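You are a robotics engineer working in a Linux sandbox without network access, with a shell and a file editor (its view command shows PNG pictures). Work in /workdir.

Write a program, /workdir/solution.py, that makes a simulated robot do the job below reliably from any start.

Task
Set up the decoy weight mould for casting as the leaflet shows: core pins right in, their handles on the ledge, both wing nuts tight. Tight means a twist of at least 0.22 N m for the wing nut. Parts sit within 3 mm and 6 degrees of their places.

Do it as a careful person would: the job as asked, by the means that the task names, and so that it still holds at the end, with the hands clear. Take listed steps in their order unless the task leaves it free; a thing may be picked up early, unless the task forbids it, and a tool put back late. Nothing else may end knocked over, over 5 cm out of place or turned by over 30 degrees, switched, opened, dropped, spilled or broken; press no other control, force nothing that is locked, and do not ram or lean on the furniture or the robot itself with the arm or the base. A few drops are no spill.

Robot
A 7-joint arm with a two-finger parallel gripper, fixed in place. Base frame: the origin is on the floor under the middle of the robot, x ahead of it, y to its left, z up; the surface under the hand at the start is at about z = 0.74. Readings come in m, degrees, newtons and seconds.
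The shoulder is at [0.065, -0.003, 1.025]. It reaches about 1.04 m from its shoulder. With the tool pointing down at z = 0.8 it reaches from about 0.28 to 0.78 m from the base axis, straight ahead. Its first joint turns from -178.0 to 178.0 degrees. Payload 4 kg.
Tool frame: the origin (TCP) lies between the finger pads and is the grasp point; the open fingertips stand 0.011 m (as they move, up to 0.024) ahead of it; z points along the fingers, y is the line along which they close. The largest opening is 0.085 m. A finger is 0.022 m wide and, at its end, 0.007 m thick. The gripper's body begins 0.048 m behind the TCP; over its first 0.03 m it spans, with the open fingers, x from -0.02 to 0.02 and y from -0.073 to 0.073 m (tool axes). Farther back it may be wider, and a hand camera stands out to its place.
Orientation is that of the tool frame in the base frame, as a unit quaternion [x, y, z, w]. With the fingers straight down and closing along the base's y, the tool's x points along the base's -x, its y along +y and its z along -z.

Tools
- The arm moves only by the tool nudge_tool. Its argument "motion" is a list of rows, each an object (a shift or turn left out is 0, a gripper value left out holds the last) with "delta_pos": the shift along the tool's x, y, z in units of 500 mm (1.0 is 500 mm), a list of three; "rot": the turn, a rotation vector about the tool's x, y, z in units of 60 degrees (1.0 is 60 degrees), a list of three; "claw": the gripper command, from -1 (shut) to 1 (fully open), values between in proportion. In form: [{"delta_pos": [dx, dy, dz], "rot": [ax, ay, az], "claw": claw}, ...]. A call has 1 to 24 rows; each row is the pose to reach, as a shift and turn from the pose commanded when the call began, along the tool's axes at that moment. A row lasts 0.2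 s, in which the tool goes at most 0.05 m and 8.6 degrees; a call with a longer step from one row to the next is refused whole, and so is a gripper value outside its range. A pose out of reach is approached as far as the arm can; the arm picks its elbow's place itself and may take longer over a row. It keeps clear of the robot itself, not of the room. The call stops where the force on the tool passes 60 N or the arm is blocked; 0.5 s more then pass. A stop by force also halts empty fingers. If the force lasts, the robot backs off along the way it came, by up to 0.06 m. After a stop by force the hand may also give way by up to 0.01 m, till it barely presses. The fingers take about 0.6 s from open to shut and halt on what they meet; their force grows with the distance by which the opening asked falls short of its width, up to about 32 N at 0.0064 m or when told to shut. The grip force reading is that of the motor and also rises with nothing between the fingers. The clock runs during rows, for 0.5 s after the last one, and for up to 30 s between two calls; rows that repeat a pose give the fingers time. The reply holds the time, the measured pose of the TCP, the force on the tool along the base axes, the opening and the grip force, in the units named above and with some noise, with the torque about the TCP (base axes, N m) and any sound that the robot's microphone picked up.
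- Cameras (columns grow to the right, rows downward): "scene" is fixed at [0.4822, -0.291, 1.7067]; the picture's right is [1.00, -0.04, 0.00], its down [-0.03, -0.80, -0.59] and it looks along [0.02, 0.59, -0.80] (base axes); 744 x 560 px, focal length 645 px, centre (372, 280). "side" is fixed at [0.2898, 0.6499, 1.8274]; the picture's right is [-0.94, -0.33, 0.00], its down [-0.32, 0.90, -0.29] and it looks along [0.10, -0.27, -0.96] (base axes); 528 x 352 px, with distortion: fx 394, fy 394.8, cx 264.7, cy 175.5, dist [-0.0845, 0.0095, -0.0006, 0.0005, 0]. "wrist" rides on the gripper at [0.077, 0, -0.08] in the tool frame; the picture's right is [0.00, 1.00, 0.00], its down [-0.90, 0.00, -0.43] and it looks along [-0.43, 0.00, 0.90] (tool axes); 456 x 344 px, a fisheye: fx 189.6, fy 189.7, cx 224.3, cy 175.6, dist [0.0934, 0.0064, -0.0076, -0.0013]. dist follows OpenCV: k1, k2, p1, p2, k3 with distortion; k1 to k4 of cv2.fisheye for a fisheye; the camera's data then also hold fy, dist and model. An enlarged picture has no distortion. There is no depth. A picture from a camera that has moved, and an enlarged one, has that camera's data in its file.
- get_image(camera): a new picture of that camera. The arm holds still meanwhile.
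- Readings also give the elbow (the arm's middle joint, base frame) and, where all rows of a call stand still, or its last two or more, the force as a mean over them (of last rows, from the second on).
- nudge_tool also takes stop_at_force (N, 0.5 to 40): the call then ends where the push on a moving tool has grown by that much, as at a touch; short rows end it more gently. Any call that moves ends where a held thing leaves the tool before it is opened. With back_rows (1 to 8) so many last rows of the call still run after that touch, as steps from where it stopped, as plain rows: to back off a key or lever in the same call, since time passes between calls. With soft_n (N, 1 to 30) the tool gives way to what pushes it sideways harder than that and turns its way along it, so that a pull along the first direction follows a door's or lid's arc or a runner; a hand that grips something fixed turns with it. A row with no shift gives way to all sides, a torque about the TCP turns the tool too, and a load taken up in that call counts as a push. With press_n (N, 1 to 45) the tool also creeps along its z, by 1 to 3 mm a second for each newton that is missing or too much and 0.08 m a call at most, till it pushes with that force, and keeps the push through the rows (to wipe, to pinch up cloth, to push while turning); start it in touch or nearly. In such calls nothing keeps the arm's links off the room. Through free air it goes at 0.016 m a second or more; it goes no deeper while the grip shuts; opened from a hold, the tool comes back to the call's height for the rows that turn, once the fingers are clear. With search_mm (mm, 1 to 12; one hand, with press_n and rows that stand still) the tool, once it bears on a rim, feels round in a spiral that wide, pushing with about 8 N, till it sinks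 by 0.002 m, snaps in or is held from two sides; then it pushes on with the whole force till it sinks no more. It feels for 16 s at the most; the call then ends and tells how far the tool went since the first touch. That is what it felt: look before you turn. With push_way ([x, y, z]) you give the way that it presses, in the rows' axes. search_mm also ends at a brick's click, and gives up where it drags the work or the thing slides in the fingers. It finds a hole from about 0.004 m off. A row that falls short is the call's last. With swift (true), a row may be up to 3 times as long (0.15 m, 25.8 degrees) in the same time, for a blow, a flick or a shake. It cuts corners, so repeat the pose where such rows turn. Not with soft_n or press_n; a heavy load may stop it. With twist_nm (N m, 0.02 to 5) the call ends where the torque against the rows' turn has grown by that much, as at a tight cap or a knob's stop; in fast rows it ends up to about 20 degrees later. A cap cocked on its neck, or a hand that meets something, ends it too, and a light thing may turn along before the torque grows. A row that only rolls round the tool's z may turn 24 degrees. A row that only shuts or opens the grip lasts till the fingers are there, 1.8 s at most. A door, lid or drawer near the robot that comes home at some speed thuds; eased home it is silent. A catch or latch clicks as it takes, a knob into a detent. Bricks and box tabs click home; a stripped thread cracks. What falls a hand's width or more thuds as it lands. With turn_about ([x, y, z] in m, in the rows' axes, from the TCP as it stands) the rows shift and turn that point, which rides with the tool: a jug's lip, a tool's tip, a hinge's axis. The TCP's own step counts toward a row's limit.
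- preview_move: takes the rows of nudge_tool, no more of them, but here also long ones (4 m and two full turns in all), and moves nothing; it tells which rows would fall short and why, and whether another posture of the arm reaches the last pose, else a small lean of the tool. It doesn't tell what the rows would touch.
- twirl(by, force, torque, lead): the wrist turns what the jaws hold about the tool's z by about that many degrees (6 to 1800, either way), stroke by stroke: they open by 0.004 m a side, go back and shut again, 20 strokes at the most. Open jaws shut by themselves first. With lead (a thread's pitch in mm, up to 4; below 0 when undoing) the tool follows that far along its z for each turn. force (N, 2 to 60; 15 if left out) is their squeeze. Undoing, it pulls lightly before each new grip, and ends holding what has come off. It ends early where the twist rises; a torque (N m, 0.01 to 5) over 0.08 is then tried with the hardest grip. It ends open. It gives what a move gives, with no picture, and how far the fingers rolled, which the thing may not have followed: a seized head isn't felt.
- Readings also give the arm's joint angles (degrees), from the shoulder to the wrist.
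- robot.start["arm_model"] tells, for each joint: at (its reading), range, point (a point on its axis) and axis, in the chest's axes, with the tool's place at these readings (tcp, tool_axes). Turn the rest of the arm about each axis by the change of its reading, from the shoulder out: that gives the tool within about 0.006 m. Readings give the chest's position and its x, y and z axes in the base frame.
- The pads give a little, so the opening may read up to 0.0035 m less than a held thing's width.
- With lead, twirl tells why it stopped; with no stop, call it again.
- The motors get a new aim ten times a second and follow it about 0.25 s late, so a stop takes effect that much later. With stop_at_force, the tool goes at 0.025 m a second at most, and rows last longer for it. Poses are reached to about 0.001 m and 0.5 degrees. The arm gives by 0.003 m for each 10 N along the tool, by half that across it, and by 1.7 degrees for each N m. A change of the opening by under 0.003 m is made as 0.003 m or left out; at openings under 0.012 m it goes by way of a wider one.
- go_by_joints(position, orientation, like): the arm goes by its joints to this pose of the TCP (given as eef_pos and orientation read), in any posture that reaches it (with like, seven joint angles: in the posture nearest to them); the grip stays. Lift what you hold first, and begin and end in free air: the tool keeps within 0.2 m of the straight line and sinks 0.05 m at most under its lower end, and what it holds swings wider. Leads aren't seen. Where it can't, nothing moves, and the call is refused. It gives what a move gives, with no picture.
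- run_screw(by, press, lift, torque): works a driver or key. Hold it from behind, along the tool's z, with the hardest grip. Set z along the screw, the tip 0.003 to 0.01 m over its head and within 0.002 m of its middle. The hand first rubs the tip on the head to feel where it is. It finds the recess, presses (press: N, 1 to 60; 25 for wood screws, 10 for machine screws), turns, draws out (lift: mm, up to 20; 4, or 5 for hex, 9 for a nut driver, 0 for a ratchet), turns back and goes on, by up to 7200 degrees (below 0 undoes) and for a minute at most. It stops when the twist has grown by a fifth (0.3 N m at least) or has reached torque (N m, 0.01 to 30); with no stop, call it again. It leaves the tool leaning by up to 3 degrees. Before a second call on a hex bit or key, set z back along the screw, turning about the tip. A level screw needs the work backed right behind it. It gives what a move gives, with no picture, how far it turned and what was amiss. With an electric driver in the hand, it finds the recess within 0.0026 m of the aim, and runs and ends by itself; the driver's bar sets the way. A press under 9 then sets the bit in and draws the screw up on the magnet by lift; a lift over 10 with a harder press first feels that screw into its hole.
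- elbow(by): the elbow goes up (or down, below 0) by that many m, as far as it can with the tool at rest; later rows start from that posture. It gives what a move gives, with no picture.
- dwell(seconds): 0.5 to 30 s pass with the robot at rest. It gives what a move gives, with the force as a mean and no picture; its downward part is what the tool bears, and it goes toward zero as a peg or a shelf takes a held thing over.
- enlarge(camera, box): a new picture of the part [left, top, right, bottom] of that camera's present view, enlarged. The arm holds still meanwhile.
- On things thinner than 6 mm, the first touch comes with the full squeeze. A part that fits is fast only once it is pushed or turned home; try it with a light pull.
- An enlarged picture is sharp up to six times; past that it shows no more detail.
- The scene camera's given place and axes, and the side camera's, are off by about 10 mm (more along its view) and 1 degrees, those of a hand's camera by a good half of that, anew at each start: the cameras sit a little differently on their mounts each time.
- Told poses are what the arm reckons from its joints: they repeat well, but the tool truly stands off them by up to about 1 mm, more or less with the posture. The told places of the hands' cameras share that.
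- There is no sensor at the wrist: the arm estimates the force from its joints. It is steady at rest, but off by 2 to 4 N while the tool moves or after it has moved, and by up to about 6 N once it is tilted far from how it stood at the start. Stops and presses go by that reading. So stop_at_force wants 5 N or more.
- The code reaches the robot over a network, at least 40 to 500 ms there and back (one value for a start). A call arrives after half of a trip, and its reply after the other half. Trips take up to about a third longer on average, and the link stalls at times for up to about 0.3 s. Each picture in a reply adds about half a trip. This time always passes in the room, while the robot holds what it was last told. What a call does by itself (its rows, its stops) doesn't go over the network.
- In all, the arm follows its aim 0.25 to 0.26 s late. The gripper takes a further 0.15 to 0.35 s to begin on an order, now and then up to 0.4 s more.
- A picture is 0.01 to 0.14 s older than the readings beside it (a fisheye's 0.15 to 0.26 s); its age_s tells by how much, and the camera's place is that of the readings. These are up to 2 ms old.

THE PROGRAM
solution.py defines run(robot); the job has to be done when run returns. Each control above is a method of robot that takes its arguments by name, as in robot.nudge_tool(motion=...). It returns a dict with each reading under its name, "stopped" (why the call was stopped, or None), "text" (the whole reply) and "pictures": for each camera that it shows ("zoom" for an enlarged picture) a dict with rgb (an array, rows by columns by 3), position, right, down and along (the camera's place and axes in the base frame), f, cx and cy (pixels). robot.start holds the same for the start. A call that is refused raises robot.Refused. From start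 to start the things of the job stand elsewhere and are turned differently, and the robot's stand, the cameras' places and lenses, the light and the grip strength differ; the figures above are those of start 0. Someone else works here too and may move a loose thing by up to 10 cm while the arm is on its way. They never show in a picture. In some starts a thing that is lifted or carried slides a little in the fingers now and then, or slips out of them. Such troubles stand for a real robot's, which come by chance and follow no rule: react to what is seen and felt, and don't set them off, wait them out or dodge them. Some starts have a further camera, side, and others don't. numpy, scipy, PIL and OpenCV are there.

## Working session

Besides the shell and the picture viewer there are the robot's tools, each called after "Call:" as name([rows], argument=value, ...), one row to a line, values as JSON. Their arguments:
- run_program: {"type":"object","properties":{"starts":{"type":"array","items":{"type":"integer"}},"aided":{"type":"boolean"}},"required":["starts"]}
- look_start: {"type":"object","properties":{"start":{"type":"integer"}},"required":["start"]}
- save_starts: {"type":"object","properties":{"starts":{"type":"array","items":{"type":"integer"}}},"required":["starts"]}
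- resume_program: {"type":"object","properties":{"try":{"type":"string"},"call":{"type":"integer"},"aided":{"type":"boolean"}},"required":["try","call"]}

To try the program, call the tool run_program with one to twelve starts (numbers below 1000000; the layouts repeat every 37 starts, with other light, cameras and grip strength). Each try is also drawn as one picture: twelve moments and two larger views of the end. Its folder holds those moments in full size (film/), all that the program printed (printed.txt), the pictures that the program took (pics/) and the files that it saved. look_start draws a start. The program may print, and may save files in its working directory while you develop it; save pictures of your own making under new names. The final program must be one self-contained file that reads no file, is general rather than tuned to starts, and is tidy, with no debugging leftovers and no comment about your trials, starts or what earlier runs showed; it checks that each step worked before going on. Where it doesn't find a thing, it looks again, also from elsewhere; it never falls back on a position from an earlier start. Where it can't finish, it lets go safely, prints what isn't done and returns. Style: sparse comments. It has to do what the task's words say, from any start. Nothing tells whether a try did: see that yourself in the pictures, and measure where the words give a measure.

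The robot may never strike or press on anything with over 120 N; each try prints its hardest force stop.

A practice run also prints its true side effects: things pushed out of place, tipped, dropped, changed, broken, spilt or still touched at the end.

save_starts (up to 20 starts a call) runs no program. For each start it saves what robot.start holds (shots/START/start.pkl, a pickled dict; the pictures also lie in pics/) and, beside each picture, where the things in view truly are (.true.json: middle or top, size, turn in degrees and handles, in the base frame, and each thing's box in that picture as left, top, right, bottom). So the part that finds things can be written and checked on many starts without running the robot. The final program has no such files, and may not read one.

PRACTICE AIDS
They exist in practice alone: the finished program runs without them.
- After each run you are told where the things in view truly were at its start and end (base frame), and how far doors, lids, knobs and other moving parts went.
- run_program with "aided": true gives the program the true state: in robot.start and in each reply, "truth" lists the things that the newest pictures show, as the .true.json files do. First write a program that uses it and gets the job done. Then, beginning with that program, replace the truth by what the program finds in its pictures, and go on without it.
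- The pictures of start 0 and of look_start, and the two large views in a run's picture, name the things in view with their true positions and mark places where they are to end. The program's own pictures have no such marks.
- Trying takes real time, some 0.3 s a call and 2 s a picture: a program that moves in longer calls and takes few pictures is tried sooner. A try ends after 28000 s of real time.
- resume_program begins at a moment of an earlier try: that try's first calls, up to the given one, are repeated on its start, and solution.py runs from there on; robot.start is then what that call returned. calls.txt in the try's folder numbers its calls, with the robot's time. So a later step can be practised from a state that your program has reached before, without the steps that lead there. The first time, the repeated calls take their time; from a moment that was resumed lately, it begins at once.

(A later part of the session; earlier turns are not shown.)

```bash
cd /workdir && cat src/h_hand.py
```

```text
LEANS = np.array([0, 4, -4, 8, -8, 13, -13, 18, -18, 24, -22, 30, 37, 44, 52]) * DEG

# Ways to slide the mould top: held by its near end, hooked by its far side, or swung inward by shut fingers behind
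# its near end. axis: the top's axis along which it is drawn. touch: where the fingertips meet it, along that axis and
# towards its near end. steps: how it may shift and turn in one row.
Slide = namedtuple('Slide', 'axis touch width cost steps')
CURVES = 0, 0.04, -0.04, 0.08, -0.08
HELD = Slide(0, (-0.075, 0), 0.07, 0, [(0.01 * heading(a), curve) for curve in CURVES for a in (0, 0.6, -0.6)])
HOOKED = Slide(1, (0.026, 0), 0.08, 0.1, [(0.01 * EX, curve) for curve in CURVES])
SWUNG = Slide(1, (0.032, 0.08), 0, 0.5, [(0.0047 * EX, 0.067)])


def centred(hold, thing):
    """A thing's pose in the tool once the fingers have drawn it to their middle and squared it."""
    point = hold(thing.hold.point)
    if thing.round:
        axis = hold.R[:, 2]
        R = turn(swing(axis, unit(axis * [1, 0, 1]))) @ hold.R
    else:
        across = max(hold.R.T[:2], key=lambda axis: abs(axis[1]))
        R = turn(swing(across, np.sign(across[1]) * EY)) @ hold.R
    return Pose(point * [1, 0, 1] - R @ thing.hold.point, R)


class Handler(Cell):
    """Picks things up and sets them down."""

    def grips(self, thing, lean):
        """Tool poses that hold the thing where it lies, leant about the closing line with the camera upward."""
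        point, width, past = thing.hold
        point, upright = thing.pose(point), abs(thing.pose.R[2, 2]) > 0.8
        if thing.round and upright:
            yaws = np.arange(0, 360, 15) * DEG
        else:
            yaws = bearing(thing.pose.R[:, thing.axis if upright else 2]) + np.array([0, np.pi])
        side = -0.0066 * np.clip(lean / (25 * DEG), -1, 1) * upright
        low = max(point[2] - past, self.level(point, thing) + 0.001)
        anchor = np.array([*point[:2], low + (0.011 - abs(side)) * abs(np.sin(lean))])
        axes = [downward(yaw) @ turn(lean * EY) for yaw in yaws]
        return [Pose(anchor - R @ [side, 0, fingertip(width)], R) for R in axes]

    def ranked(self, poses, thing, slack, rise, roll=0.0):
        """The poses that the hand can come down to from that high, opened by slack, as (cost, index)."""
        width = thing.hold.width
        usable = [i for i, pose in enumerate(poses) if abs(attitude(pose)[1]) < 155 * DEG
                  and all(reachable(pose.shifted(z * EZ), REACH - 0.004) for z in (0, rise))
                  and not (isinstance(thing, Top) and strain(pose) > self.most_strain)]
        if not usable:
            return []
        balls, solids = np.vstack([hand_balls(width), hand_balls(width + slack)]), self.solids(thing)
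        gaps = np.min([clearance([poses[i].shifted(z * EZ) for i in usable], balls, solids, self.bench - 0.006)
                       for z in np.linspace(0, rise, 4)], 0)
        lowest = clearance([poses[i] for i in usable], balls[balls[:, 3] > 0.01], [], self.bench)
        return sorted((0.002 / gap + 0.2 * (attitude(poses[i])[1] - roll) ** 2, i)
                      for i, gap in zip(usable, np.minimum(gaps, lowest - 0.004)) if gap > 0.0005)

    def plan(self, thing, goals, rise, roll=0.0, most_lean=np.pi):
        """A grip that suits both the thing as it lies and one of the goals: the grip, its slack and the goal."""
        for lean in LEANS[np.abs(LEANS) <= most_lean]:
            grips = self.grips(thing, lean)
            for slack in (0.018, 0.011, 0.006):
                options = []
                for cost, i in self.ranked(grips, thing, slack, 0.04)[:1 if len(grips) > 2 else 2]:
                    inside = thing.pose.inv() * grips[i]
                    places = self.ranked([goal * inside for goal in goals], thing, 0.005, rise, roll)
                    options += [(cost + more, i, j) for more, j in places[:1]]
                if options:
                    cost, i, j = min(options)
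                    dbg('plan', thing.name, 'lean', lean / DEG, 'slack', slack, 'cost', cost)  #DBG
                    return grips[i], slack, goals[j]
        return None

    def bare_spots(self, thing, avoid=()):
        """A few bare spots of the bench, best first, clear of the points to avoid."""
        here = thing.middle()
        gaps = clearance([Pose(p) for p in self.spots], np.array([[0, 0, 0.01, 0]]), self.solids(thing))
        costs = [apart(p, here) + apart(p, self.base.pose.p) - 4 * min(gap, 0.09) + abs(apart(p, SHOULDER) - 0.55)
                 for p, gap in zip(self.spots, gaps)]
        spots = []
        for p in self.spots[np.argsort(costs)]:
            if all(apart(p, q) > 0.08 for q in spots) and all(apart(p, q) > 0.15 for q in avoid):
                spots.append(p)
        return spots[:9]

    def resting_places(self, thing, spot, rest):
        out = bearing(spot - SHOULDER) - thing.axis * np.pi / 2
        yaws = (-70, 70, -35, 35) if rest else range(0, 360, 15) if thing.round or thing.rest else (0, -40, 40, -80, 80)
        pose = thing.stood if thing.rest > rest else thing.rests[rest].pose
        goals = [flat(spot, out + yaw * DEG) * pose for yaw in yaws]
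        balls = np.vstack([solid.balls() for solid in thing.solids])
        return [goal for goal, gap in zip(goals, clearance(goals, balls, self.solids(thing))) if gap > 0.015]

    def shift(self, thing, above, avoid=()):
        """Brings the thing to a bare spot, upright if it can, where it is easier to take. False if there is no way."""
        most_lean = 31 * DEG if isinstance(thing, Nut) and thing.rest else np.pi
        for rest in (0, 1)[:1 + bool(thing.rest)]:
            for spot in self.bare_spots(thing, avoid):
                goals = self.resting_places(thing, spot, rest)
                plan = self.plan(thing, goals, 0.03, 0, most_lean) if goals else None
                if plan is not None:
                    if self.pick(thing, above, *plan[:2]):
                        self.set_down(plan[2])
                        thing.rest = rest
                    return True
        return False

    def set_down(self, goal, deeper=0.002):
        tool = goal * self.inside.inv()
        self.travel(tool.shifted(0.017 * EZ))
        deeper = min(deeper, clearance([tool], hand_balls(self.arm.width), [], self.bench)[0])
        self.arm.line(tool.shifted(-deeper * EZ), 0.003, stop_at_force=6)
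        self.keep()
        self.let_go()

    def lower_here(self):
        self.arm.rise(-0.15, 0.004, stop_at_force=6)
        self.let_go()

    def put_back(self):
        """Sets the held thing down on a bare spot, tilted as it hangs, to be looked for again."""
        arm, thing = self.arm, self.held
        thing.pose = arm.pose * self.inside
        balls = np.vstack([solid.balls() for solid in thing.solids])
        for spot in self.bare_spots(thing):
            goals = [flat(spot, yaw * DEG) * Pose([0, 0, 0], thing.pose.R) for yaw in range(0, 360, 15)]
            goals = [goal.shifted(-clearance([goal], balls, [], self.bench) * EZ) for goal in goals]
            goals = [goal for goal, gap in zip(goals, clearance(goals, balls, self.solids())) if gap > 0.015]
            ranks = self.ranked([goal * self.inside.inv() for goal in goals], thing, 0.005, 0.03)
            if ranks:
                self.set_down(goals[ranks[0][1]], 0.05)
                break
        else:
            self.lower_here()
        self.forget(thing)
        self.lost = getattr(thing, 'kind', type(thing)), thing.middle()

    def seen(self, view, thing):
        """The thing's edges, in the base frame, that the view shows."""
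        edges = placed(thing.outline(thing.pose.local(view.cam.p)), thing.pose)
        edges = edges[view.inside(view.px(edges[:, :3]), 3)]
        cover = fingers(view.tool, self.arm.width) + self.solids(thing)
        if self.held not in (None, thing):
            cover += self.held.shape()
        return unhidden(edges, view.cam.p, cover)

    def close_in(self, thing, above, pose, width):
        """Goes to the pose and fixes the thing's place from there and the view above. False if it has been moved."""
        self.travel(pose, width)
        view = self.arm.look(thing.middle(), max(0.035, 1.9 * thing.size))
        shapes = [placed(self.seen(v, thing), thing.pose.inv()) for v in (above, view)]
        turning = 0.03 if thing.rests[thing.rest].period else 0
        start, share = snap(view, lambda eye: shapes[1], thing.pose, [0.001, 0.001, 0, 0, 0, turning], 0.004)
        x, both = fit_edges([above, view], lambda x: [placed(s, thing.pose.nudged(x)) for s in shapes],
                            [0.001, 0.001, 0.002, 0, 0, turning], (10, 8, 6, 4, 3, 2))
        dbg('standoff', view.n, thing.name, 'snap', np.round((start.p - thing.pose.p) * 1e3, 2), share, 'both', np.round(x * 1e3, 2), both, _truth(self, thing))  #DBG
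        if share > 0.2:
            thing.pose = thing.pose.nudged(x)
        return share > 0.2

    def pick(self, thing, above, grip, slack):
        """Takes the thing, which the view above shows. False if it is no longer there or isn't caught."""
        relative = thing.pose.inv() * grip
        return (self.close_in(thing, above, grip.shifted(0.04 * EZ), max(thing.hold.width + slack, 0.045))
                and self.take(thing, thing.pose * relative, slack, 0.02))

    def take(self, thing, grip, slack, lift):
        """Comes down from above the grip, shuts the fingers and lifts. False if the thing doesn't come along."""
        arm, width = self.arm, thing.hold.width + slack
        arm.set_claw(width)
        arm.line(grip.shifted(max(lift, 0.022) * EZ), rest=2)
        if arm.line(grip, 0.006, rest=1, stop_at_force=8) or isinstance(thing, Stray):
            low, self.inside = arm.pose, centred(arm.pose.inv() * thing.pose, thing)
            arm.grip(0)
            dbg('gripped', arm.width, 'off', np.round(grip.local(arm.pose.p) * 1e3, 2))  #DBG
            if thing.caught(arm.width):
                self.held, self.squeezed = thing, arm.width
                arm.rise(lift, 0.005, loaded=True, stop_at_force=20)
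                self.keep()
                if arm.pose.p[2] > low.p[2] + lift - 0.006:
                    return True
                self.held, self.most_strain = None, self.most_strain - 0.01
                arm.line(low, 0.006, loaded=True)
            arm.grip(width)
        arm.rise(0.04, loaded=True)
        return False

    def gather(self, kind, patch):
        """Takes what covers the patch, however it lies, and lays it on a bare spot."""
        self.lost = kind, patch.mean(0)
        options = []
        for yaw, rise in itertools.product(np.arange(0, 180, 10) * DEG, np.arange(0, 0.03, 0.004)):
            stray = Stray(kind, patch + rise * EZ, yaw)
            for lean, slack in itertools.product(LEANS[::2], (0.02, 0.012, 0.007)):
                cost = stray.hold.width + rise + 0.02 * abs(lean) - 0.4 * slack + 0.003 * self.dice.random()
                if stray.hold.width + slack < OPEN:
                    options.append((cost, stray, lean, slack))
        for _, stray, lean, slack in sorted(options, key=lambda option: option[0]):
            grips = self.grips(stray, lean)
            for _, i in self.ranked(grips, stray, slack, 0.05):
                dbg('gather', kind.name, 'width', stray.hold.width, 'z', stray.pose.p[2] - self.bench, 'lean', lean / DEG, 'slack', slack)  #DBG
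                self.travel(grips[i].shifted(0.05 * EZ), stray.hold.width + slack)
                if self.take(stray, grips[i], slack, 0.05):
                    self.put_back()
                return
        raise Trouble(f'a {kind.name} lies where the fingers have no room')

    def examine(self, kind, point, lenience=0.0):
        """Looks at the point from close above. Gives the view, and a thing that rests squarely there or a patch."""
        half, reach = max(0.075, 2.2 * kind.size), max(0.03, 1.5 * kind.size)
        for old in self.loose(kind):
            if apart(old.middle(), point) < 0.012:
                self.forget(old)
        view = self.view(point, max(0.18, 1.6 * half), half)
        if view is None:
            return None, None, None
        for thing in self.scan(view, point, half):
            if isinstance(thing, kind) and apart(thing.middle(), point) < reach:
                if thing.score > CERTAIN + 0.05 - lenience and thing.share > kind.sure - lenience:
                    return view, thing, None
                self.forget(thing)
        return view, None, self.patch(kind, view, point, reach)

    def search(self, kind, near):
        """Looks from the point outward till all things of the kind are known. Gives the patch of one that lies awry."""
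        near = np.array([*near[:2], self.bench])
        around = sorted(self.stations(), key=lambda point: apart(point, near))
        for point in [near, None] + around:
            on_mould = point is None
            point = self.base.pose.p if on_mould else point
            view = self.overview() if on_mould else self.view(point, 0.25 if point is near else 0.3, 0.15)
            if view is None:
                continue
            leads = [t.middle() for t in self.scan(view, point, 0.15) if isinstance(t, kind) and t.score <= CERTAIN]
            before = self.before if on_mould else None
            patch = None if self.enough(kind) else self.patch(kind, view, point, 0.25, before)
            if patch is not None and on_mould and kind.colour == 'steel':
                return patch
            for lead in leads + ([] if patch is None else [patch.mean(0)]):
                patch = None if self.enough(kind) else self.examine(kind, lead, 0.03)[2]
                if patch is not None:
                    return patch
            if self.enough(kind):
                break
        return None

    def retrieve(self):
        """Finds the thing that was lost, and brings it onto the bench if it lies anywhere else."""
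        for attempt in range(4):
            kind, near = self.lost
            patch = self.search(kind, near)
            if patch is None:
                break
            self.gather(kind, patch)
        if not self.loose(kind):
            raise Trouble(f'a {kind.name} was not found')
        self.lost = None

    def find(self, kind, near):
        """A loose thing of the kind, freshly seen from close above, and that view."""
        for attempt in range(6):
            if self.loose(kind):
                guess = min(self.loose(kind), key=lambda t: apart(t.middle(), near) - min(t.score, CERTAIN) * 5)
                view, thing, patch = self.examine(kind, guess.middle(), 0.03 * attempt)
                if thing is not None:
                    return thing, view
                if patch is not None:
                    self.gather(kind, patch)
                elif guess.score < CERTAIN and self.loose(kind):
                    continue
                near = guess.middle()
            self.lost = self.lost or (kind, near)
            near = self.lost[1]
            self.retrieve()
        raise Trouble(f'a {kind.name} could not be made out')

    def in_hand(self):
        """Looks how the held thing sits, and takes over a slide. False if it can't be made out."""
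        arm, thing = self.arm, self.held
        thing.pose = arm.pose * self.inside
        view = arm.look(thing.middle(), max(0.028, 1.9 * thing.size))
        pivot = Pose(self.inside(thing.hold.point))
        edges = placed(self.seen(view, thing), (view.tool * pivot).inv())
        sigma, fits = [0.002, 0.0005, 0.002, 0.01, 0.06, 0.01], []
        for slid in (0, 0.002, -0.002, 0.004, -0.004, 0.007, -0.008):
            start = pivot.shifted(slid * EZ)
            x, share = fit_edges([view], lambda x: [placed(edges, view.tool * start.nudged(x))], sigma,
                                 (6, 4, 3, 2) if slid else (12, 10, 8, 6, 4, 3, 2))
            fits.append((share - 0.08 * bool(slid), x + slid * np.eye(6)[2]))
        share, x = max(fits, key=lambda fit: fit[0])
        dbg('in hand', view.n, thing.name, np.round(x[:3] * 1e3, 2), np.round(x[3:] / DEG, 1), share, _truth(self, thing))  #DBG
        dbg_mark(view, placed(edges, view.tool * pivot.nudged(x)))  #DBG
        if np.linalg.norm(x[:3]) > 0.0016 or abs(x[4]) * max(thing.size, 0.015) > 0.001:
            self.inside = pivot.nudged(x * [1, 0, 1, 0, 1, 0]) * pivot.inv() * self.inside
        thing.pose = arm.pose * self.inside
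        return share > thing.sure - 0.06 - 0.025 * self.setbacks

    def let_go(self):
        arm, thing = self.arm, self.held
        thing.pose, self.held = arm.pose * self.inside, None
        arm.grip(max(arm.width, thing.hold.width) + 0.005)
        arm.rise(0.04, loaded=True)

    def slides(self, top, style):
        """Paths along which the top can be slid in that style: lists of its and the tool's pose."""
        axis, out = top.pose.R[:, style.axis], top.pose.p - SHOULDER
        start = flat(top.pose.p, bearing(axis * (axis @ out)))
        near, hook = np.copysign(1, -start.R[:, 1] @ out), style is not HELD

        def tool(pose, lean):
            point = pose([style.touch[0], near * style.touch[1], 0.006])
            yaw = bearing(point - SHOULDER if style is SWUNG else pose.R[:, 0])
            R = downward(yaw) @ turn(lean * EY)
            point += hook * (TOP_THICK - 0.006) * np.tan(lean) * heading(yaw)
            return Pose(point - R @ [-0.011, 0, fingertip(style.width if hook else Top.hold.width)], R)

        def least(pose, leans):
            beyond = pose.R @ [0.012, 0, 0.05]
            return next((a for a in leans if reachable(tool(pose, a).shifted(beyond), REACH - 0.004)), None)

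        first = least(start, np.arange(8, 60, 2) * DEG)
        for shift, angle in style.steps:
            pose, lean, path = start, first, []
            while lean is not None and len(path) < (13 if style is SWUNG else 23):
                path.append((pose * start.inv() * top.pose, tool(pose, lean)))
                pose = pose * flat(-shift, near * angle)
                lean = least(pose, [max(lean - 2 * DEG * hook, 8 * DEG), lean])
            yield path

    def draw_nearer(self, top, above):
        """Slides the top to where it can be lifted. Gives the thing that is in the way, if any, and that way."""
        def excess(grip):
            return max(np.linalg.norm(wrist_of(grip) - SHOULDER) - 0.71, strain(grip) - self.most_strain + 0.015, 0)

        def awkward(pose):
            leans = np.arange(0, 25, 6) * DEG
            return min(lean + 30 * excess(grip) for lean in leans for grip in self.grips(Top(pose), lean))

        arm, options = self.arm, []
        for style in (HELD, HOOKED, SWUNG):
            for path in filter(None, self.slides(top, style)):
                poses, tools = zip(*path)
                gaps = {thing: np.minimum(clearance(poses, top.solids[0].balls(), thing.shape()),
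                                          clearance(tools, hand_balls(style.width), thing.shape()))
                        for thing in self.things if thing is not top}
                for n in range(3, len(path) + 1, 2):
                    blocker = min(gaps, key=lambda thing: gaps[thing][1:n].min())
                    gap = gaps[blocker][1:n].min()
                    blocked = gap < min(0.01, max(gaps[blocker][0], 0.003))
                    if blocked and (blocker.done or isinstance(blocker, Block)):
                        break
                    cost = awkward(poses[n - 1]) + 0.015 * n + blocked + style.cost + 0.002 / max(gap, 0.01)
                    options.append((cost, poses[:n], tools[:n], style, blocker if blocked else None))
        if not options:
            raise Trouble('the mould top is out of reach')
        cost, poses, tools, style, blocker = min(options, key=lambda option: option[0])
        dbg('draw', cost, len(poses), style.touch, blocker and blocker.name)  #DBG
        if blocker is not None:
            return blocker, [pose.p for pose in poses]
        far = 0 if style is HELD else -np.sign(top.pose.local(SHOULDER)[1])
        behind = tools[0].shifted(0.012 * far * top.pose.R[:, 1])
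        if self.close_in(top, above, behind.shifted(0.05 * EZ), style.width):
            fix = top.pose * poses[0].inv()
            if arm.line(fix * behind, 0.006, stop_at_force=8):
                arm.grip(0 if style is HELD else style.width)
                arm.rows([fix * tool for tool in tools], stop_at_force=25)
                top.pose = arm.pose * tools[-1].inv() * poses[-1]
                arm.grip(style.width)
                arm.line(arm.pose.shifted(0.006 * far * top.pose.R[:, 1]), loaded=True)
            arm.rise(0.05, 0.02, loaded=True)
        return None, []
```

```bash
cd /workdir && cat src/g_cell.py src/f_room.py
```

```text
class Cell:
    """The arm, and what it has seen of the bench."""

    def __init__(self, robot):
        self.arm = Arm(robot)
        self.bench = BENCH
        self.base = self.leaflet = self.grey = None
        self.things = []
        self.held, self.inside, self.squeezed = None, None, 0.0
        self.lost = self.before = None
        self.setbacks = 0
        self.spots = np.zeros((0, 3))
        self.most_strain, self.dice = STRAIN, np.random.default_rng(0)

    def solids(self, but=None):
        return [solid for thing in self.things if thing not in (but, self.held) for solid in thing.shape()]

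    def balls(self, *widths):
        """Spheres that fill the hand and what it holds."""
        balls = [hand_balls(width) for width in widths]
        if self.held is not None:
            balls += [solid.at(self.inside).balls() for solid in self.held.solids]
        return np.vstack(balls)

    def level(self, point, but=None):
        """The height of what lies under a point."""
        line = np.array([*point[:2], self.bench]) + np.arange(0, 0.05, 0.0005)[:, None] * EZ
        solids = [s for t in self.things if t is not but and isinstance(t, (Base, Block, Top)) for s in t.shape()]
        return max([self.bench] + [z for solid in solids for z in line[solid.distance(line) < 0, 2]])

    def risky(self, poses):
        """Which of the poses are over the mould or near the bench's front edge."""
        places = self.base.pose.local([pose.p for pose in poses])
        return (self.base.solids[0].distance(places * [1, 1, 0] - 0.02 * EZ) < 0.02) | (places[:, 1] < -0.23)

    def way(self, goal, width):
        """Rows to the pose by a free way. What is held goes slowly and low, and little of the way over the mould."""
        arm, solids = self.arm, self.solids()
        balls = self.balls(arm.width, arm.width if width is None else width)
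        floor, margin, step = (0.017, 0.012, 0.01) if self.held else (0.045, 0.018, 0.04)
        joint = arm.reply['joint angles'][6] * DEG
        roll = joint + wrap(attitude(arm.pose)[1] - joint)
        ends, options = [arm.pose, goal], []
        tight = clearance(ends, balls, solids) - 0.001
        for bow in (0, 0.05, -0.05, 0.1, 0.18, 0.28):
            poses = route(arm.pose, goal, roll, bow)
            above = clearance(poses, balls, [], self.bench + floor)
            poses = [pose.shifted(-z * EZ) for pose, z in zip(poses, above if self.held else np.minimum(above, 0))]
            wanted = [min(margin, *(t + 0.5 * apart(pose.p, end.p) for t, end in zip(tight, ends))) for pose in poses]
            rise = lifted(poses, balls, solids, np.array(wanted), [end.p[2] for end in ends])
            cost = np.sum(0.003 + rise + (0.05 * self.risky(poses) if self.held else 0))
            options.append((cost, [within_reach(pose.shifted(z * EZ)) for pose, z in zip(poses, rise)]))
            if not self.held and rise.max() < 0.05:
                break
        poses = min(options, key=lambda option: option[0])[1]
        dbg('travel gap', np.round([o[0] for o in options], 2), 'top', max(p.p[2] for p in poses) - self.bench)  #DBG
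        legs = [[arm.pose, poses[0]], poses, [poses[-1], goal]]
        return [pose for leg, size in zip(legs, (0.6, 1, 0.6)) if leg is poses or gap_between(*leg) > 0.002
                for pose in spaced(leg, size * step)[1:] + leg[-1:]] + [goal]

    def travel(self, goal, width=None):
        arm = self.arm
        arm.mend_posture()
        for attempt in range(2):
            poses = self.way(goal, width)
            if width is not None:
                arm.set_claw(width)
            arm.rows(poses)
            self.keep()
            if arm.is_at(goal):
                return
            if arm.stopped or arm.force[2] > 8:
                break
            arm.plain_posture()
        arm.rise(0.03, loaded=True)
        raise Trouble('the arm was stopped on its way')

    def keep(self):
        """Raises if what was held has left the fingers."""
        arm, thing = self.arm, self.held
        if thing is not None and arm.width < max(self.squeezed - 0.005, 0.002):
            self.held, self.lost = None, (getattr(thing, 'kind', type(thing)), arm.pose.p)
            self.forget(thing)
            arm.rise(0.04, rest=8)
            raise Trouble(f'a {thing.name} slipped out of the fingers')

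    def forget(self, thing):
        self.things = [other for other in self.things if other is not thing]

    def viewpoint(self, point, distance, roll=0.0):
        """A free tool pose whose camera sees the point from about straight above, or None."""
        out, solids, balls = bearing(point - SHOULDER), self.solids(), self.balls(OPEN)
        sight = CAM_AT + distance * np.array([-np.sin(12 * DEG), 0, np.cos(12 * DEG)])
        options = itertools.product((0, 6, 12, 18, 24, 32, 40, 50, 60, -10, -20), (0, 30, -30, 60, -60, 90, -90))
        for lean, extra in sorted(options, key=lambda o: abs(o[0]) + abs(o[1]) / 2):
            R = downward(out + roll + extra * DEG, lean * DEG * np.cross(heading(out), EZ))
            pose = Pose(point - R @ sight, R)
            if (reachable(pose, REACH - 0.005) and abs(attitude(pose)[1]) < 160 * DEG
                    and clearance([pose], balls, solids, self.bench + 0.025)[0] > 0.015):
                return pose
        return None

    def view(self, point, distance, half, roll=0.0):
        for extra in (0, 0.03, 0.07):
            pose = self.viewpoint(point, distance + extra, roll)
            if pose is not None:
                self.travel(pose, OPEN)
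                return self.arm.look(point, half)
        return None

    def glimpses(self):
        """Wide views in which to seek the mould: by the fixed camera, then by the hand's from high up."""
        arm = self.arm
        height, width = arm.robot.start['pictures']['scene']['rgb'].shape[:2]
        yield View(arm.picture('scene', [0, 0, width, height]))
        start = bearing(arm.pose.p - SHOULDER)
        for step in (0, -35, 35, -70, 70):
            out = heading(start + step * DEG)
            self.travel(Pose(SHOULDER + 0.45 * out + 0.05 * EZ, downward(bearing(out), 20 * DEG * np.cross(out, EZ))))
            yield arm.look(SHOULDER * [1, 1, 0] + 0.62 * out + BENCH * EZ, 0.4)

    def find_mould(self):
        self.arm.plain_posture()
        for view in self.glimpses():
            score, pose = spot_base(view, [0.3, 0, BENCH + FACE], 0.75, 0.005, np.arange(0, 360, 7.5) * DEG)
            dbg('base', score, pose.p)  #DBG
            if score < 0.3:
                continue
            base = self.base = Base(pose)
            base.pose, _ = fit_pose([view], base.outline, pose, [0.005, 0.005, 0, 0, 0, 0.08], (4, 3, 2, 2))
            score, foot = spot_leaflet(view, base.pose)
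            foot = base.pose.inv() * foot if score > 0.2 else flat([0, 0.14, -FACE])
            self.leaflet = Leaflet(base.pose * foot)
            self.things = [base, self.leaflet]
            base.done = self.leaflet.done = True
            if self.calibrate(foot):
                return
        raise Trouble('the mould was not found')

    def calibrate(self, foot):
        """Finds the mould's pose and the hand camera's error from views of the mould and of the finger pads."""
        arm, base, guess, views, found = self.arm, self.base, self.base.pose, [], []
        sigma = np.array([0.005] * 3 + [0.01] * 3 + [0.05, 0.05, 0.002, 0.001, 0.001, 0.1])
        marks = base.outline(EZ)[::8, :3]

        def misfit(x):
            for v in views:
                v.correct(x[:6])
            points = guess.nudged(x[6:])(marks)
            return np.concatenate([x / sigma] + [(v.px(points) - uv).ravel() for v, uv in zip(views, found)])

        def adopt(x):
            arm.fix, base.pose = x[:6], guess.nudged(x[6:])
            self.leaflet.pose, self.bench = base.pose * foot, base.pose.p[2] - FACE

        for distance, roll in ((0.25, 0), (0.19, -80), (0.19, 80), (0.17, 0)):
            view = self.view(base.pose.p, distance, 0.125 if views else 0.16, roll * DEG)
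            if view is None:
                continue
            yaws = bearing(base.pose.R[:, 0]) + np.arange(-9, 10, 1.5) * DEG
            start = base.pose if views else spot_base(view, base.pose.p, 0.22, 0.002, yaws)[1]
            fits = [snap(view, base.outline, start.shifted(rise * EZ), [0.004, 0.004, 0.006, 0.01, 0.01, 0.02], 0.014)
                    for rise in (0, -0.007, 0.007)]
            pose, share = max(fits, key=lambda fit: fit[1])
            dbg('base view', [round(f[1], 2) for f in fits], pose.p)  #DBG
            if share > 0.5:
                views.append(view)
                found.append(view.px(pose(marks)))
                x = least_squares(misfit, np.zeros(12), x_scale=sigma).x
                adopt(x)
            elif not views:
                return False
        if len(views) < 3:
            return False
        face = base.pose(frame(0.1, 0.021, 0, 0.01)[:, :3])
        self.grey = np.median(views[-1].sample(tones(views[-1]), views[-1].px(face)), 0)
        self.travel(self.viewpoint(base.pose([0, -0.1, 0]), 0.2) or arm.pose, 0.026)
        arm.grip(0.026)
        hand = arm.look(arm.pose([0.011, 0, 0.003]), 0.03)
        pads = placed(pads_outline(arm.width), hand.tool)
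        shapes = [base.outline(base.pose.local(v.cam.p)) for v in views]

        def outlines(x):
            for v in views + [hand]:
                v.correct(x[:6])
            return [placed(s, guess.nudged(x[6:])) for s in shapes] + [pads]

        best = 0.5, x
        for rise in (0, -0.0015, 0.0015, -0.003, 0.003):
            start = x + np.r_[-rise * CAM_AXES[2], 0, 0, 0, 0, 0, rise, 0, 0, 0]
            y, _ = fit_edges(views + [hand], outlines, sigma, (6, 4, 3, 2, 2), start)
            offset, strength = hand.seek(*traced(hand, pads), 3)
            best = max(best, (np.mean((np.abs(offset) < 1.5) & (strength > 3)), y), key=lambda pair: pair[0])
            dbg('fix', best[0], np.round(y * 1e3, 1))  #DBG
            if best[0] > 0.8:
                break
        adopt(best[1])
        return True

    def stations(self):
        """Points of the bench over which to look, in the order of a round that begins near the mould."""
        mould, order = self.base.pose, [self.arm.pose.p]
        points = mould([[x, y, -FACE] for y in (-0.16, 0.06, 0.28, -0.38) for x in np.arange(-2, 3) * 0.22])
        sheet = self.leaflet.pose.local(points)
        points = [p for p, q in zip(points, sheet) if 0.27 < apart(p, SHOULDER) < 1.05
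                  and (q[1] < 0.02 or abs(q[0]) > Leaflet.half)]
        while points:
            points.sort(key=lambda p: apart(p, order[-1]) + 2 * max(apart(p, mould.p), 0.3)
                        + (abs(mould.local(p)[1] + 0.05) > 0.2))
            order.append(points.pop(0))
        return order[1:]

    def loose(self, kind):
        return [thing for thing in self.things if isinstance(thing, kind) and not thing.done]

    def missing(self, kind):
        return kind.count - sum(isinstance(thing, kind) and thing.done for thing in self.things)

    def scan(self, view, middle, half):
        """Brings the list of loose things up to date from a view; gives those that it shows."""
        maps, eye, fresh = colours(view, self.grey), view.cam.p, []
        cover = fingers(view.tool, self.arm.width) + [s for thing in self.things if thing.done for s in thing.shape()]
        ground = np.maximum(maps['wood'], view.covered(cover, 0.002))
        for kind in KINDS:
            found = []
            for index in range(len(kind.rests) if self.missing(kind) else 0):
                for thing in spot(view, maps, kind, index, self.bench, middle, 1.4 * half):
                    around = view.px(arc(thing.middle(), 1.3 * kind.size + 0.012, 24)[:, :3])
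                    around = around[view.inside(around)]
                    if (len(around) >= 8 and view.sample(ground, around).mean() > 0.45
                            and not hidden(thing.middle(), eye, cover, 0.004)):
                        self.settle(thing, eye)
                        rate(thing, view, maps)
                        found.append(thing)
            for old in self.loose(kind):
                if view.inside(view.px(old.middle()), 45) and not hidden(old.middle(), eye, cover, 0.004):
                    old.score = 0
            for thing in sorted(found, key=lambda t: 0.1 * t.rest - t.score):
                twins = [t for t in self.loose(kind) if apart(t.middle(), thing.middle()) < max(0.018, 1.5 * kind.size)]
                if thing.score < DOUBTFUL or set(twins) & set(fresh) or hidden(thing.middle(), eye, cover, 0.002):
                    continue
                if kind is not Block:
                    cover += thing.shape()
                if all(twin.score < thing.score for twin in twins):
                    self.things = [t for t in self.things if t not in twins] + [thing]
                    fresh.append(thing)
            least = np.inf if not self.missing(kind) else CERTAIN if self.enough(kind) else 0
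            self.things = [t for t in self.things if t not in self.loose(kind) or t.score > least]
        self.note_spots(view, maps['wood'], middle)
        dbg('scan', view.n, [(t.name, t.rest, np.round(t.parts, 2).tolist(), _err(self, t)) for t in fresh])  #DBG
        return [thing for thing in fresh if thing in self.things]

    def note_spots(self, view, wood, middle):
        """Keeps the points within easy reach where the view shows bare bench all round."""
        grid = np.array([[*(np.round(middle[:2] / 0.03) + ij) * 0.03, self.bench]
                         for ij in itertools.product(range(-5, 6), repeat=2)])
        uv = view.px(grid[:, None] + circles((0.012, 0), (0.03, 0), (0.05, 0), n=12)[:, :3])
        bare = (view.sample(wood, uv) * view.inside(uv)).mean(1) > 0.93
        handy = [p for p in grid[bare] if 0.36 < apart(p, SHOULDER) < 0.67]
        self.spots = np.unique(np.vstack([self.spots] + handy), axis=0)

    def settle(self, thing, eye):
        """Slides a thing along its line of sight onto what it lies on."""
        if isinstance(thing, (Top, Block)):
            return
        rise = self.level(thing.middle()) - self.bench
        if rise and not thing.rest and isinstance(thing, (Pin, Cup)):
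            rise -= 0.009
        sight = eye - thing.pose(thing.height * EZ)
        thing.pose = thing.pose.shifted(sight * rise / sight[2])

    def enough(self, kind):
        return sum(thing.score > CERTAIN for thing in self.loose(kind)) >= self.missing(kind)

    def survey(self):
        """Looks over the bench till all things are known."""
        for point in self.stations():
            if all(map(self.enough, KINDS)):
                return
            view = self.view(point, 0.3, 0.15)
            if view is not None:
                self.scan(view, point, 0.15)

    def overview(self):
        return self.view(self.base.pose([0, -0.01, 0]), 0.25, 0.15)

    def patch(self, kind, view, near, reach, before=None):
        """Points of the largest patch within reach of a point that looks like the kind but is no known thing, or None.

        On the mould, steel shows only as a change from a view before.
        """
        maps, steel = colours(view, self.grey), kind.colour == 'steel'
        ground = [thing for thing in self.things if thing.done and thing is not self.leaflet]
        mould = view.covered([solid for thing in ground for solid in thing.shape()], 0.003)
        mask = maps[kind.colour] > 0.5
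        if steel:
            mask = np.where(mould, before is not None and changed(view, before, self.base.pose.p[2]), mask)
        known = [self.leaflet] + [t for t in self.things if not t.done and (steel or not isinstance(t, Block))]
        known += [t for t in ground if not steel and (t.colour == kind.colour or isinstance(t, Cup))]
        mask &= ~view.covered([s for thing in known for s in thing.shape()] + fingers(view.tool, self.arm.width), 0.002)
        scale = view.f / np.linalg.norm(view.cam.p - near)
        mask = mask.astype(np.uint8)
        for step, size in ((cv2.MORPH_OPEN, 0.001), (cv2.MORPH_CLOSE, 0.005), (cv2.MORPH_OPEN, 0.003)):
            disc = cv2.getStructuringElement(cv2.MORPH_ELLIPSE, (int(size * scale) | 1,) * 2)
            mask = cv2.morphologyEx(mask, step, disc)
        count, labels, stats, centres = cv2.connectedComponentsWithStats(mask)
        bench = np.maximum(maps['wood'], mould | view.covered(self.solids(), 0.003))
        for i in sorted(range(1, count), key=lambda i: -stats[i, cv2.CC_STAT_AREA]):
            level = self.bench
            for _ in range(2):
                level = self.level(view.hit(centres[i], level + 0.008))
            points = view.hit(np.argwhere(labels == i)[::5, ::-1], level + 0.008)
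            middle = points.mean(0)
            area = stats[i, cv2.CC_STAT_AREA] * (view.cam.local(middle)[2] / view.f) ** 2
            around = view.sample(bench, view.px(arc(middle, 1.3 * kind.size + 0.02, 24)[:, :3]))
            if (kind.area / 2.5 < area < kind.area * 2.5 and apart(middle, near) < reach and around.mean() > 0.7
                    and view.inside(centres[i], 0.012 * scale)):
                dbg('patch', view.n, kind.name, round(area * 1e6), middle)  #DBG
                dbg_mark(view, points)  #DBG
                return points
        return None
def hand_balls(width):
    """Spheres (x, y, z, radius) that fill the hand at this opening."""
    tip, y = fingertip(width), width / 2
    balls = [(0, 0, -0.075, 0.027), (-0.038, 0, -0.125, 0.024), (0.08, 0, -0.095, 0.027), (0, 0, -HAND, 0.06)]
    balls += [(0, 0, z, 0.04) for z in (-0.11, -0.15, -0.19, -0.24)]
    for s in (-1, 1):
        balls += [(x, s * (y + 0.0033), tip - z, 0.0033) for x in (-0.0078, 0, 0.0078) for z in (0.0033, 0.009)]
        balls += [(x, s * (y + 0.006), tip - z, 0.006) for x in (-0.006, 0, 0.006) for z in (0.015, 0.025, 0.035)]
        balls += [(x, s * (y + 0.018), tip - 0.052, 0.014) for x in (-0.006, 0.006)]
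        balls += [(0, s * 0.052, -0.065, 0.021), (0.058, s * 0.025, -0.16, 0.028)]
    return np.array(balls)


def fingers(tool, width):
    """The fingers as solids, for what they hide."""
    tip, y = fingertip(width), width / 2
    return [part.at(tool) for s in PAIR for part in (box(0.0115, 0.004, tip - 0.04, tip, (0, s * (y + 0.0035))),
                                                     box(0.0115, 0.007, tip - 0.04, tip - 0.01, (0, s * (y + 0.007))),
                                                     box(0.02, 0.018, -0.07, tip - 0.037, (0, s * (y + 0.016))))]


def clearance(poses, balls, solids, floor=-1.0):
    """The least gap, at each pose, between the spheres and the solids or the floor."""
    points = np.stack([pose(balls[:, :3]) for pose in poses])
    gap = points[..., 2] - floor
    for solid in solids:
        gap = np.minimum(gap, solid.distance(points))
    return (gap - balls[:, 3]).min(1)


def within_reach(pose):
    """The pose, moved towards or away from the robot just as far as the arm needs."""
    out = wrist_of(pose) - SHOULDER
    r = np.hypot(*out[:2])
    limits = np.sqrt(np.maximum(np.array([0.265, REACH + 0.002]) ** 2 - out[2] ** 2, 0.18 ** 2))
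    return pose.shifted((np.clip(r, *limits) - r) * heading(bearing(out)))


def gap_between(a, b):
    """How far the hand and what it holds go, at the most, from pose a to pose b."""
    return max(np.linalg.norm(b.p - a.p), 0.1 * angle_between(a, b))


def spaced(poses, step):
    """Poses along the same way, but evenly spread: a step or 8 degrees apart at the most."""
    cost = np.cumsum([0] + [max(gap_between(a, b) / step, angle_between(a, b) / (8 * DEG), 1e-6)
                            for a, b in zip(poses, poses[1:])])
    marks = np.interp(np.linspace(0, cost[-1], int(cost[-1]) + 2), cost, np.arange(len(poses)))
    return [between(poses[int(t)], poses[int(t) + 1], t % 1) for t in marks.clip(0, len(poses) - 1.000001)]


def route(start, goal, roll, bow):
    """Poses from the start to the goal, round the robot and with an inward bow."""
    (lean0, _), (lean1, roll1) = attitude(start), attitude(goal)
    a, b = start.p - SHOULDER, goal.p - SHOULDER
    yaw0 = bearing(wrist_of(start) - SHOULDER) + roll
    yaw1 = yaw0 + roll1 - roll + wrap(bearing(wrist_of(goal) - SHOULDER) - bearing(wrist_of(start) - SHOULDER))

    def across(t):
        r = np.hypot(*a[:2]) * (1 - t) + np.hypot(*b[:2]) * t - bow * np.sqrt(4 * t * (1 - t))
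        p = SHOULDER + r * heading(bearing(a) + t * wrap(bearing(b) - bearing(a))) + (a[2] + t * (b[2] - a[2])) * EZ
        return within_reach(Pose(p, downward(yaw0 + t * (yaw1 - yaw0), lean0 + t * (lean1 - lean0))))

    return spaced([across(t) for t in np.linspace(0, 1, 41)], 0.01)


def lifted(poses, balls, solids, margin, ends):
    """How much each pose must rise for a way between the ends' heights that keeps the margin and is nowhere steep."""
    along = np.cumsum([0] + [gap_between(a, b) for a, b in zip(poses, poses[1:])])
    rise, close = np.zeros(len(poses)), np.arange(len(poses))
    rise[[0, -1]] = np.maximum(ends - np.array([poses[0].p[2], poses[-1].p[2]]), 0)
    for step in [0.006] * 10 + [0.02] * 5 + [0.2]:
        close = close[clearance([poses[i].shifted(rise[i] * EZ) for i in close], balls, solids) < margin[close]]
        if not len(close):
            break
        rise[close] += step
    return (rise - np.abs(along - along[:, None])).max(1)
```

```bash
cd /workdir && cat src/i_job.py; cat dev/e_right.py
```

```text
def leant(pose, pivot):
    """The pose, leant about the pivot towards the robot as little as the arm needs."""
    axis = np.cross(heading(bearing(pivot - SHOULDER)), EZ)
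    options = [Pose(pivot, turn(lean * DEG * axis)) * pose.shifted(-pivot) for lean in np.arange(0, 12, 0.25)]
    return next((option for option in options if reachable(option, REACH - 0.003)), options[-1])


class Job(Handler):
    """The leaflet's steps."""

    def __init__(self, robot):
        super().__init__(robot)
        self.steps = [(kind, i) for kind in (Pin, Core, Top, Collar, Nut, Cup) for i in range(kind.count)]
        self.fitted = {}

    def to_do(self):
        return [step for step in self.steps if step not in self.fitted]

    def make_way(self, thing, view):
        """Brings a thing that can't be taken as it lies to where it can."""
        if isinstance(thing, Top) and apart(thing.middle(), SHOULDER) > 0.7:
            blocker, way = self.draw_nearer(thing, view)
            if blocker is not None:
                self.move_aside(*self.find(type(blocker), blocker.middle()), way)
        else:
            self.move_aside(thing, view)

    def move_aside(self, thing, view, avoid=()):
        """Moves the thing by its proper grip; else a loose neighbour that is in the way; else the thing by any grip."""
        if self.shift(thing, view, avoid):
            return
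        middle = thing.middle()
        gaps = {other: min(solid.distance(middle) for solid in other.shape()) for other in self.things
                if not other.done and other is not thing and not isinstance(other, Block)}
        for other in sorted(gaps, key=gaps.get)[:1]:
            if gaps[other] < thing.size + 0.04 and self.shift(*self.find(type(other), other.middle()), [middle]):
                return
        patch = view.hit(np.argwhere(view.covered(thing.shape(), 0))[::5, ::-1], middle[2])
        patch[:, 2] = self.level(middle, thing) + 0.008
        self.forget(thing)
        self.gather(type(thing), patch)
        self.retrieve()

    def fetch(self, kind, goals, near):
        """Takes a thing of the kind in such a way that it can be brought to one of the goals; gives that goal."""
        for attempt in range(8):
            thing, view = self.find(kind, near)
            plan = None if thing.rest else self.plan(thing, goals, kind.entry + 0.008, kind.roll, kind.most_lean)
            if plan is None:
                self.make_way(thing, view)
            elif self.pick(thing, view, *plan[:2]):
                return plan[2]
            near = thing.middle()
        raise Trouble(f'a {kind.name} could not be taken')

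    def sight(self, view, point, but=None):
        """How far the mould stands off its reckoned place near the point, as the view shows it."""
        parts = [thing for thing in self.things if thing.done and thing not in (self.leaflet, but)]
        edges = np.vstack([self.seen(view, thing) for thing in parts])
        if len(edges) < 10:
            return np.zeros(3)
        here = Pose(point)
        edges = placed(edges, here.inv())
        sigma = [0.001] * 3 + [0.002] * 3
        x, share = fit_edges([view], lambda x: [placed(edges, here.nudged(x))], sigma, (5, 4, 3, 2, 2))
        dbg('sight', view.n, np.round(x * 1e3, 2), share)  #DBG
        dbg_mark(view, placed(edges, here.nudged(x)))  #DBG
        return x[:3]

    def aim(self, goal):
        """Gives the tool's pose with the held thing home, from a look at it and one at the mould."""
        if not self.in_hand():
            raise Trouble(f'a {self.held.name} sits askew in the fingers')
        view = self.arm.look((goal.p + self.base.pose.p) / 2, 0.11)
        tool = goal.shifted(self.sight(view, goal.p)) * self.inside.inv()
        room = clearance([tool], hand_balls(self.arm.width), self.solids())[0]
        if room < -0.002 or not reachable(tool, REACH + 0.004):
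            raise Trouble(f'a {self.held.name} slid too far in the fingers')
        return tool

    def insert(self, goal):
        """Lowers the held thing into its place, feeling for it if need be, and lets go. Gives the tool's pose there."""
        arm, thing = self.arm, self.held
        for attempt in range(3):
            tool = self.aim(goal)
            # A core pin comes down short of its place, so that its handle clears the mould's edge.
            short = tool.shifted(-(0.003 + 0.001 * attempt) * goal.R[:, 1]) if isinstance(thing, Core) else tool
            arm.line(short.shifted((thing.entry + 0.003) * EZ), 0.002, rest=1)
            heights = np.linspace(thing.entry + 0.001, 0.002, int(thing.entry / 0.002) + 1)
            down = [short.shifted(z * EZ) for z in heights] + [tool.shifted(z * EZ) for z in (0.002, 0.0005, -0.001)]
            arm.rows(down, stop_at_force=7)
            self.keep()
            gap = (arm.pose.p - tool.p)[2]
            dbg('down', np.round(goal.local((arm.pose * self.inside).p) * 1e3, 2), gap)  #DBG
            search = thing.round and attempt > 0 and gap > thing.entry - 0.003
            if search:
                arm.rows([arm.aim] * 4, True, press_n=8, search_mm=1 + 2 * attempt, push_way=(-arm.pose.R[2]).tolist())
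            if search or 0.0015 < gap < thing.entry - 0.003:
                arm.rise(tool.p[2] - arm.pose.p[2] - 0.008, 0.002, stop_at_force=18)
            self.keep()
            if (arm.pose.p - tool.p)[2] < 0.0018 and apart(arm.pose.p, tool.p) < (0.006 if search else 0.0025):
                grip = arm.pose
                self.let_go()
                return grip
            arm.line(tool.shifted((thing.entry + 0.007) * EZ), 0.005, loaded=True)
            self.keep()
        raise Trouble(f'a {thing.name} would not go in')

    def start_thread(self, goal):
        """Sets the held nut on its stud and turns it till it holds against a light pull; gives the stud's place."""
        arm = self.arm
        for attempt in range(3):
            tool = self.aim(goal)
            stud = (tool * self.inside).p
            arm.line(tool.shifted((Nut.entry + 0.003) * EZ), 0.002, rest=1)
            arm.line(tool, 0.002, stop_at_force=6)
            self.keep()
            dbg('on stud', np.round(goal.local((arm.pose * self.inside).p) * 1e3, 2))  #DBG
            start, pivot = arm.pose, stud + Nut.entry * EZ
            angles = np.arange(0, min(attitude(start)[1] + 95 * DEG, np.pi), 7.5 * DEG)
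            arm.rows([leant(flat(pivot, -a) * start.shifted(-pivot), pivot) for a in angles],
                     press_n=6 + 3 * attempt, push_way=(-start.R[2]).tolist())
            low = arm.pose.p[2]
            arm.rise(0.006, 0.001, stop_at_force=12)
            self.keep()
            dbg('pull', arm.pose.p[2] - low, 'sank', start.p[2] - low)  #DBG
            if arm.pose.p[2] - low < 0.002:
                return stud
            arm.rise(0.005)
            arm.line(tool.shifted((Nut.entry + 0.007) * EZ))
            self.keep()
        raise Trouble('a wing nut would not take the thread')

    def tighten(self, stud):
        """Runs the nut down by half turns till the torque shows that it is tight."""
        arm, nut = self.arm, self.held
        self.held, nut.pose = None, Pose(stud)
        out, high, idle, careful = bearing(stud - SHOULDER), Nut.entry - 0.0006, [], False
        point, width, past = nut.hold
        upright = Pose(stud + (point[2] - past + fingertip(width)) * EZ, downward(out))
        home = leant(upright.shifted(high * EZ), stud + (high + 0.003) * EZ).shifted(-high * EZ)

        def at(roll):
            return Pose(home.p + high * EZ, home.R @ turn(-roll * EZ))

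        def rolled():
            return -bearing(home.R.T @ arm.pose.R[:, 0])

        def sweep(end):
            return [at(roll) for roll in np.linspace(rolled(), end, int(abs(end - rolled()) / (15 * DEG)) + 2)]

        arm.grip(0.054)
        arm.line(at(rolled()), 0.003, loaded=True)
        for stroke in range(24):
            if stroke:
                arm.grip(0.054)
            first = wrap(rolled() - 30 * DEG, np.pi) + 30 * DEG
            arm.rows(sweep(first), loaded=True)
            if np.linalg.norm(arm.pose.p - at(first).p) > 0.0012:
                arm.line(at(first), rest=1)
            idle.append(arm.twist)
            arm.aim = arm.pose
            arm.grip(0)
            if arm.width < 0.008:
                raise Trouble('a wing nut is not on its stud')
            twists, firm = [0.0], False
            while rolled() > -(126 if firm else 86) * DEG:
                roll = rolled()
                step = 2.5 * DEG if firm else 15 * DEG if careful or high < 0.0014 else roll + np.pi / 2
                pause = [at(roll - step)] if step < 0.3 else []
                stopped = not arm.rows(sweep(roll - step) + pause, loaded=True, twist_nm=0.7)
                high = max(high - PITCH * (roll - rolled()) / (2 * np.pi), 0.0)
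                careful = careful or stopped
                twists.append(arm.twist - np.mean(idle))
                firm = max(twists[-2:]) > FIRM
                dbg('twist', arm.twist, np.mean(idle), 'high', high, 'stroke', stroke, np.round(twists[-6:], 2), 3) if firm or stopped else 0  #DBG
                if min(twists[-6:]) > FIRM or min(twists[-3:]) > FIRM and np.mean(twists[-3:]) > FIRM + 0.1:
                    nut.pose = flat(stud, bearing(arm.pose.R[:, 0]))
                    arm.grip(0.045)
                    arm.rise(0.04, loaded=True)
                    arm.read(arm.call('elbow', by=0.2))
                    return
        raise Trouble('a wing nut would not get tight')

    def shows(self, view, thing):
        """Whether the view shows the thing in its place on the mould."""
        goal = thing.pose.shifted(self.sight(view, thing.pose.p, thing))
        edges = placed(self.seen(view, thing), thing.pose.inv())
        sigma = [0.001, 0.001, 0.0005, 0, 0, 0 if thing.round else 0.05]
        pose, share = max(fit_pose([view], lambda eye: edges, goal, sigma, (14, 10, 8, 6, 4, 3, 2)),
                          snap(view, lambda eye: edges, goal, sigma, 0.0025), key=lambda fit: fit[1])
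        off = goal.inv() * pose
        dbg('confirm', view.n, thing.name, 0, np.round(off.p * 1e3, 2), share, round(bearing(off.R[:, 0]) / DEG, 1), np.round(thing.pose.local(pose.p) * 1e3, 1), _truth(self, thing))  #DBG
        return share > thing.sure and np.linalg.norm(off.p) < thing.play and angle_between(goal, pose) < 3 * DEG

    def confirm(self, thing):
        """Looks for the thing in its place, from where the hand is and, if need be, from above."""
        half = max(0.035, 1.9 * thing.size)
        if self.shows(self.arm.look(thing.pose.p, half), thing):
            return True
        view = self.view(thing.pose(thing.height * EZ), max(0.17, 1.6 * half), half)
        return view is not None and self.shows(view, thing)

    def fit(self, kind, index):
        goals = [self.base.pose * flat(kind.places[index], a * DEG) for a in range(0, 360, kind.spin)]
        goal = self.fetch(kind, goals, goals[0].p)
        thing = self.held
        self.travel((goal * self.inside.inv()).shifted((kind.entry + 0.007) * EZ))
        dbg_state(self)  #DBG
        if kind is Nut:
            self.tighten(self.start_thread(goal))
        else:
            grip = self.insert(goal)
            thing.pose = goal
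            if not self.confirm(thing):
                self.travel(grip.shifted(0.05 * EZ), thing.hold.width + 0.006)
                if not self.take(thing, grip, 0.006, kind.entry + 0.01):
                    self.forget(thing)
                    self.lost = kind, goal.p
                raise Trouble(f'a {kind.name} is not seen in its place')
        thing.done = True
        self.fitted[kind, index] = thing

    def review(self):
        """Looks over the mould, and strikes off what lies open to view but is no longer in its place."""
        self.before = self.overview()
        for (kind, index), thing in list(self.fitted.items()):
            cover = {Pin: (Top, 0), Core: (Top, 0), Top: (Collar, 0), Collar: (Nut, index), Nut: (Nut, index)}.get(kind)
            if cover not in self.fitted and not self.confirm(thing):
                del self.fitted[kind, index]
                self.forget(thing)
                self.lost = kind, thing.middle()
                raise Trouble(f'a {kind.name} has left its place')

    def advance(self):
        """Clears up after any mishap, then takes the next step. False once there is none."""
        if self.held is not None:
            self.put_back()
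        if self.lost is not None:
            self.retrieve()
        if self.setbacks or not self.to_do() or self.to_do()[0][0].colour == 'steel':
            self.review()
        for step in self.to_do()[:1]:
            self.fit(*step)
            return True
        return False

    def finish(self):
        if self.base is None:
            self.find_mould()
            self.survey()
        for _ in range(45):
            dbg_state(self)  #DBG
            try:
                if not self.advance():
                    return
                self.setbacks = 0
            except (Trouble, self.arm.robot.Refused) as trouble:
                dbg('TROUBLE', trouble)  #DBG
                self.setbacks += 1
                if self.setbacks > 5:
                    raise
        raise Trouble('too much went wrong')

    def withdraw(self):
        """Sets down whatever is still held and lifts the hand clear."""
        try:
            if self.held is not None:
                self.put_back()
        except (Trouble, self.arm.robot.Refused):
            if self.held is not None:
                self.lower_here()
        self.arm.line(within_reach(self.arm.pose.shifted(0.1 * EZ)), 0.03)


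def run(robot):
    job = Job(robot)
    try:
        job.finish()
        print('The mould is set up.')
    except (Trouble, robot.Refused) as trouble:
        left = [kind.name for kind, i in job.to_do()]
        print(f'Stopped, as {trouble}. Not fitted: {", ".join(left)}.')
    job.withdraw()
def run(robot):
    job = Job(robot)
    job.find_mould(); job.survey()
    g = np.random.default_rng(int(robot.start['pictures']['wrist']['f'] * 100))
    _STATE['budget'] = 900
    def topple(kind, thing, view):
        if kind is Nut: thing.hub, thing.axis = Nut.tips, 1
        plan = None
        spots = [p for p in job.bare_spots(thing)]
        for k in g.permutation(len(spots)):
            goals = [flat(spots[k], y * DEG) * lying(0.022 if kind is Nut else 0.012, 62, EX) for y in g.permutation(np.arange(0, 360, 30))[:3]]
            balls = np.vstack([s.balls() for s in thing.solids])
            goals = [q for q, gap in zip(goals, clearance(goals, balls, job.solids(thing))) if gap > 0.03]
            plan = job.plan(thing, goals, 0.03) if goals else None
            if plan: break
        try:
            if plan and job.pick(thing, view, *plan[:2]):
                job.set_down(plan[2])
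        finally:
            if kind is Nut: del thing.hub, thing.axis
        dbg('TOPPLED', kind.name, bool(plan))
    for kind in (Pin, Nut, Nut, Pin, Nut, Nut, Pin, Nut, Nut, Nut):
        if _STATE['calls'] > 620: break
        near = job.base.pose.p
        try:
            thing, view = job.find(kind, near)
            topple(kind, thing, view)
            near = thing.middle()
            for attempt in range(9):
                job.things = [t for t in job.things if not (isinstance(t, kind) and t is not thing and False)]
                thing.score = max(thing.score, 1.4)
                thing, view = job.find(kind, near)
                dbg('STATE', kind.name, attempt, 'rest', thing.rest, _truth(job, thing))
                if not thing.rest: break
                job.make_way(thing, view)
                near = thing.middle()
        except Trouble as t:
            dbg('TROUBLE', t)
            if job.held is not None: job.put_back()
            if job.lost is not None: job.retrieve()
```

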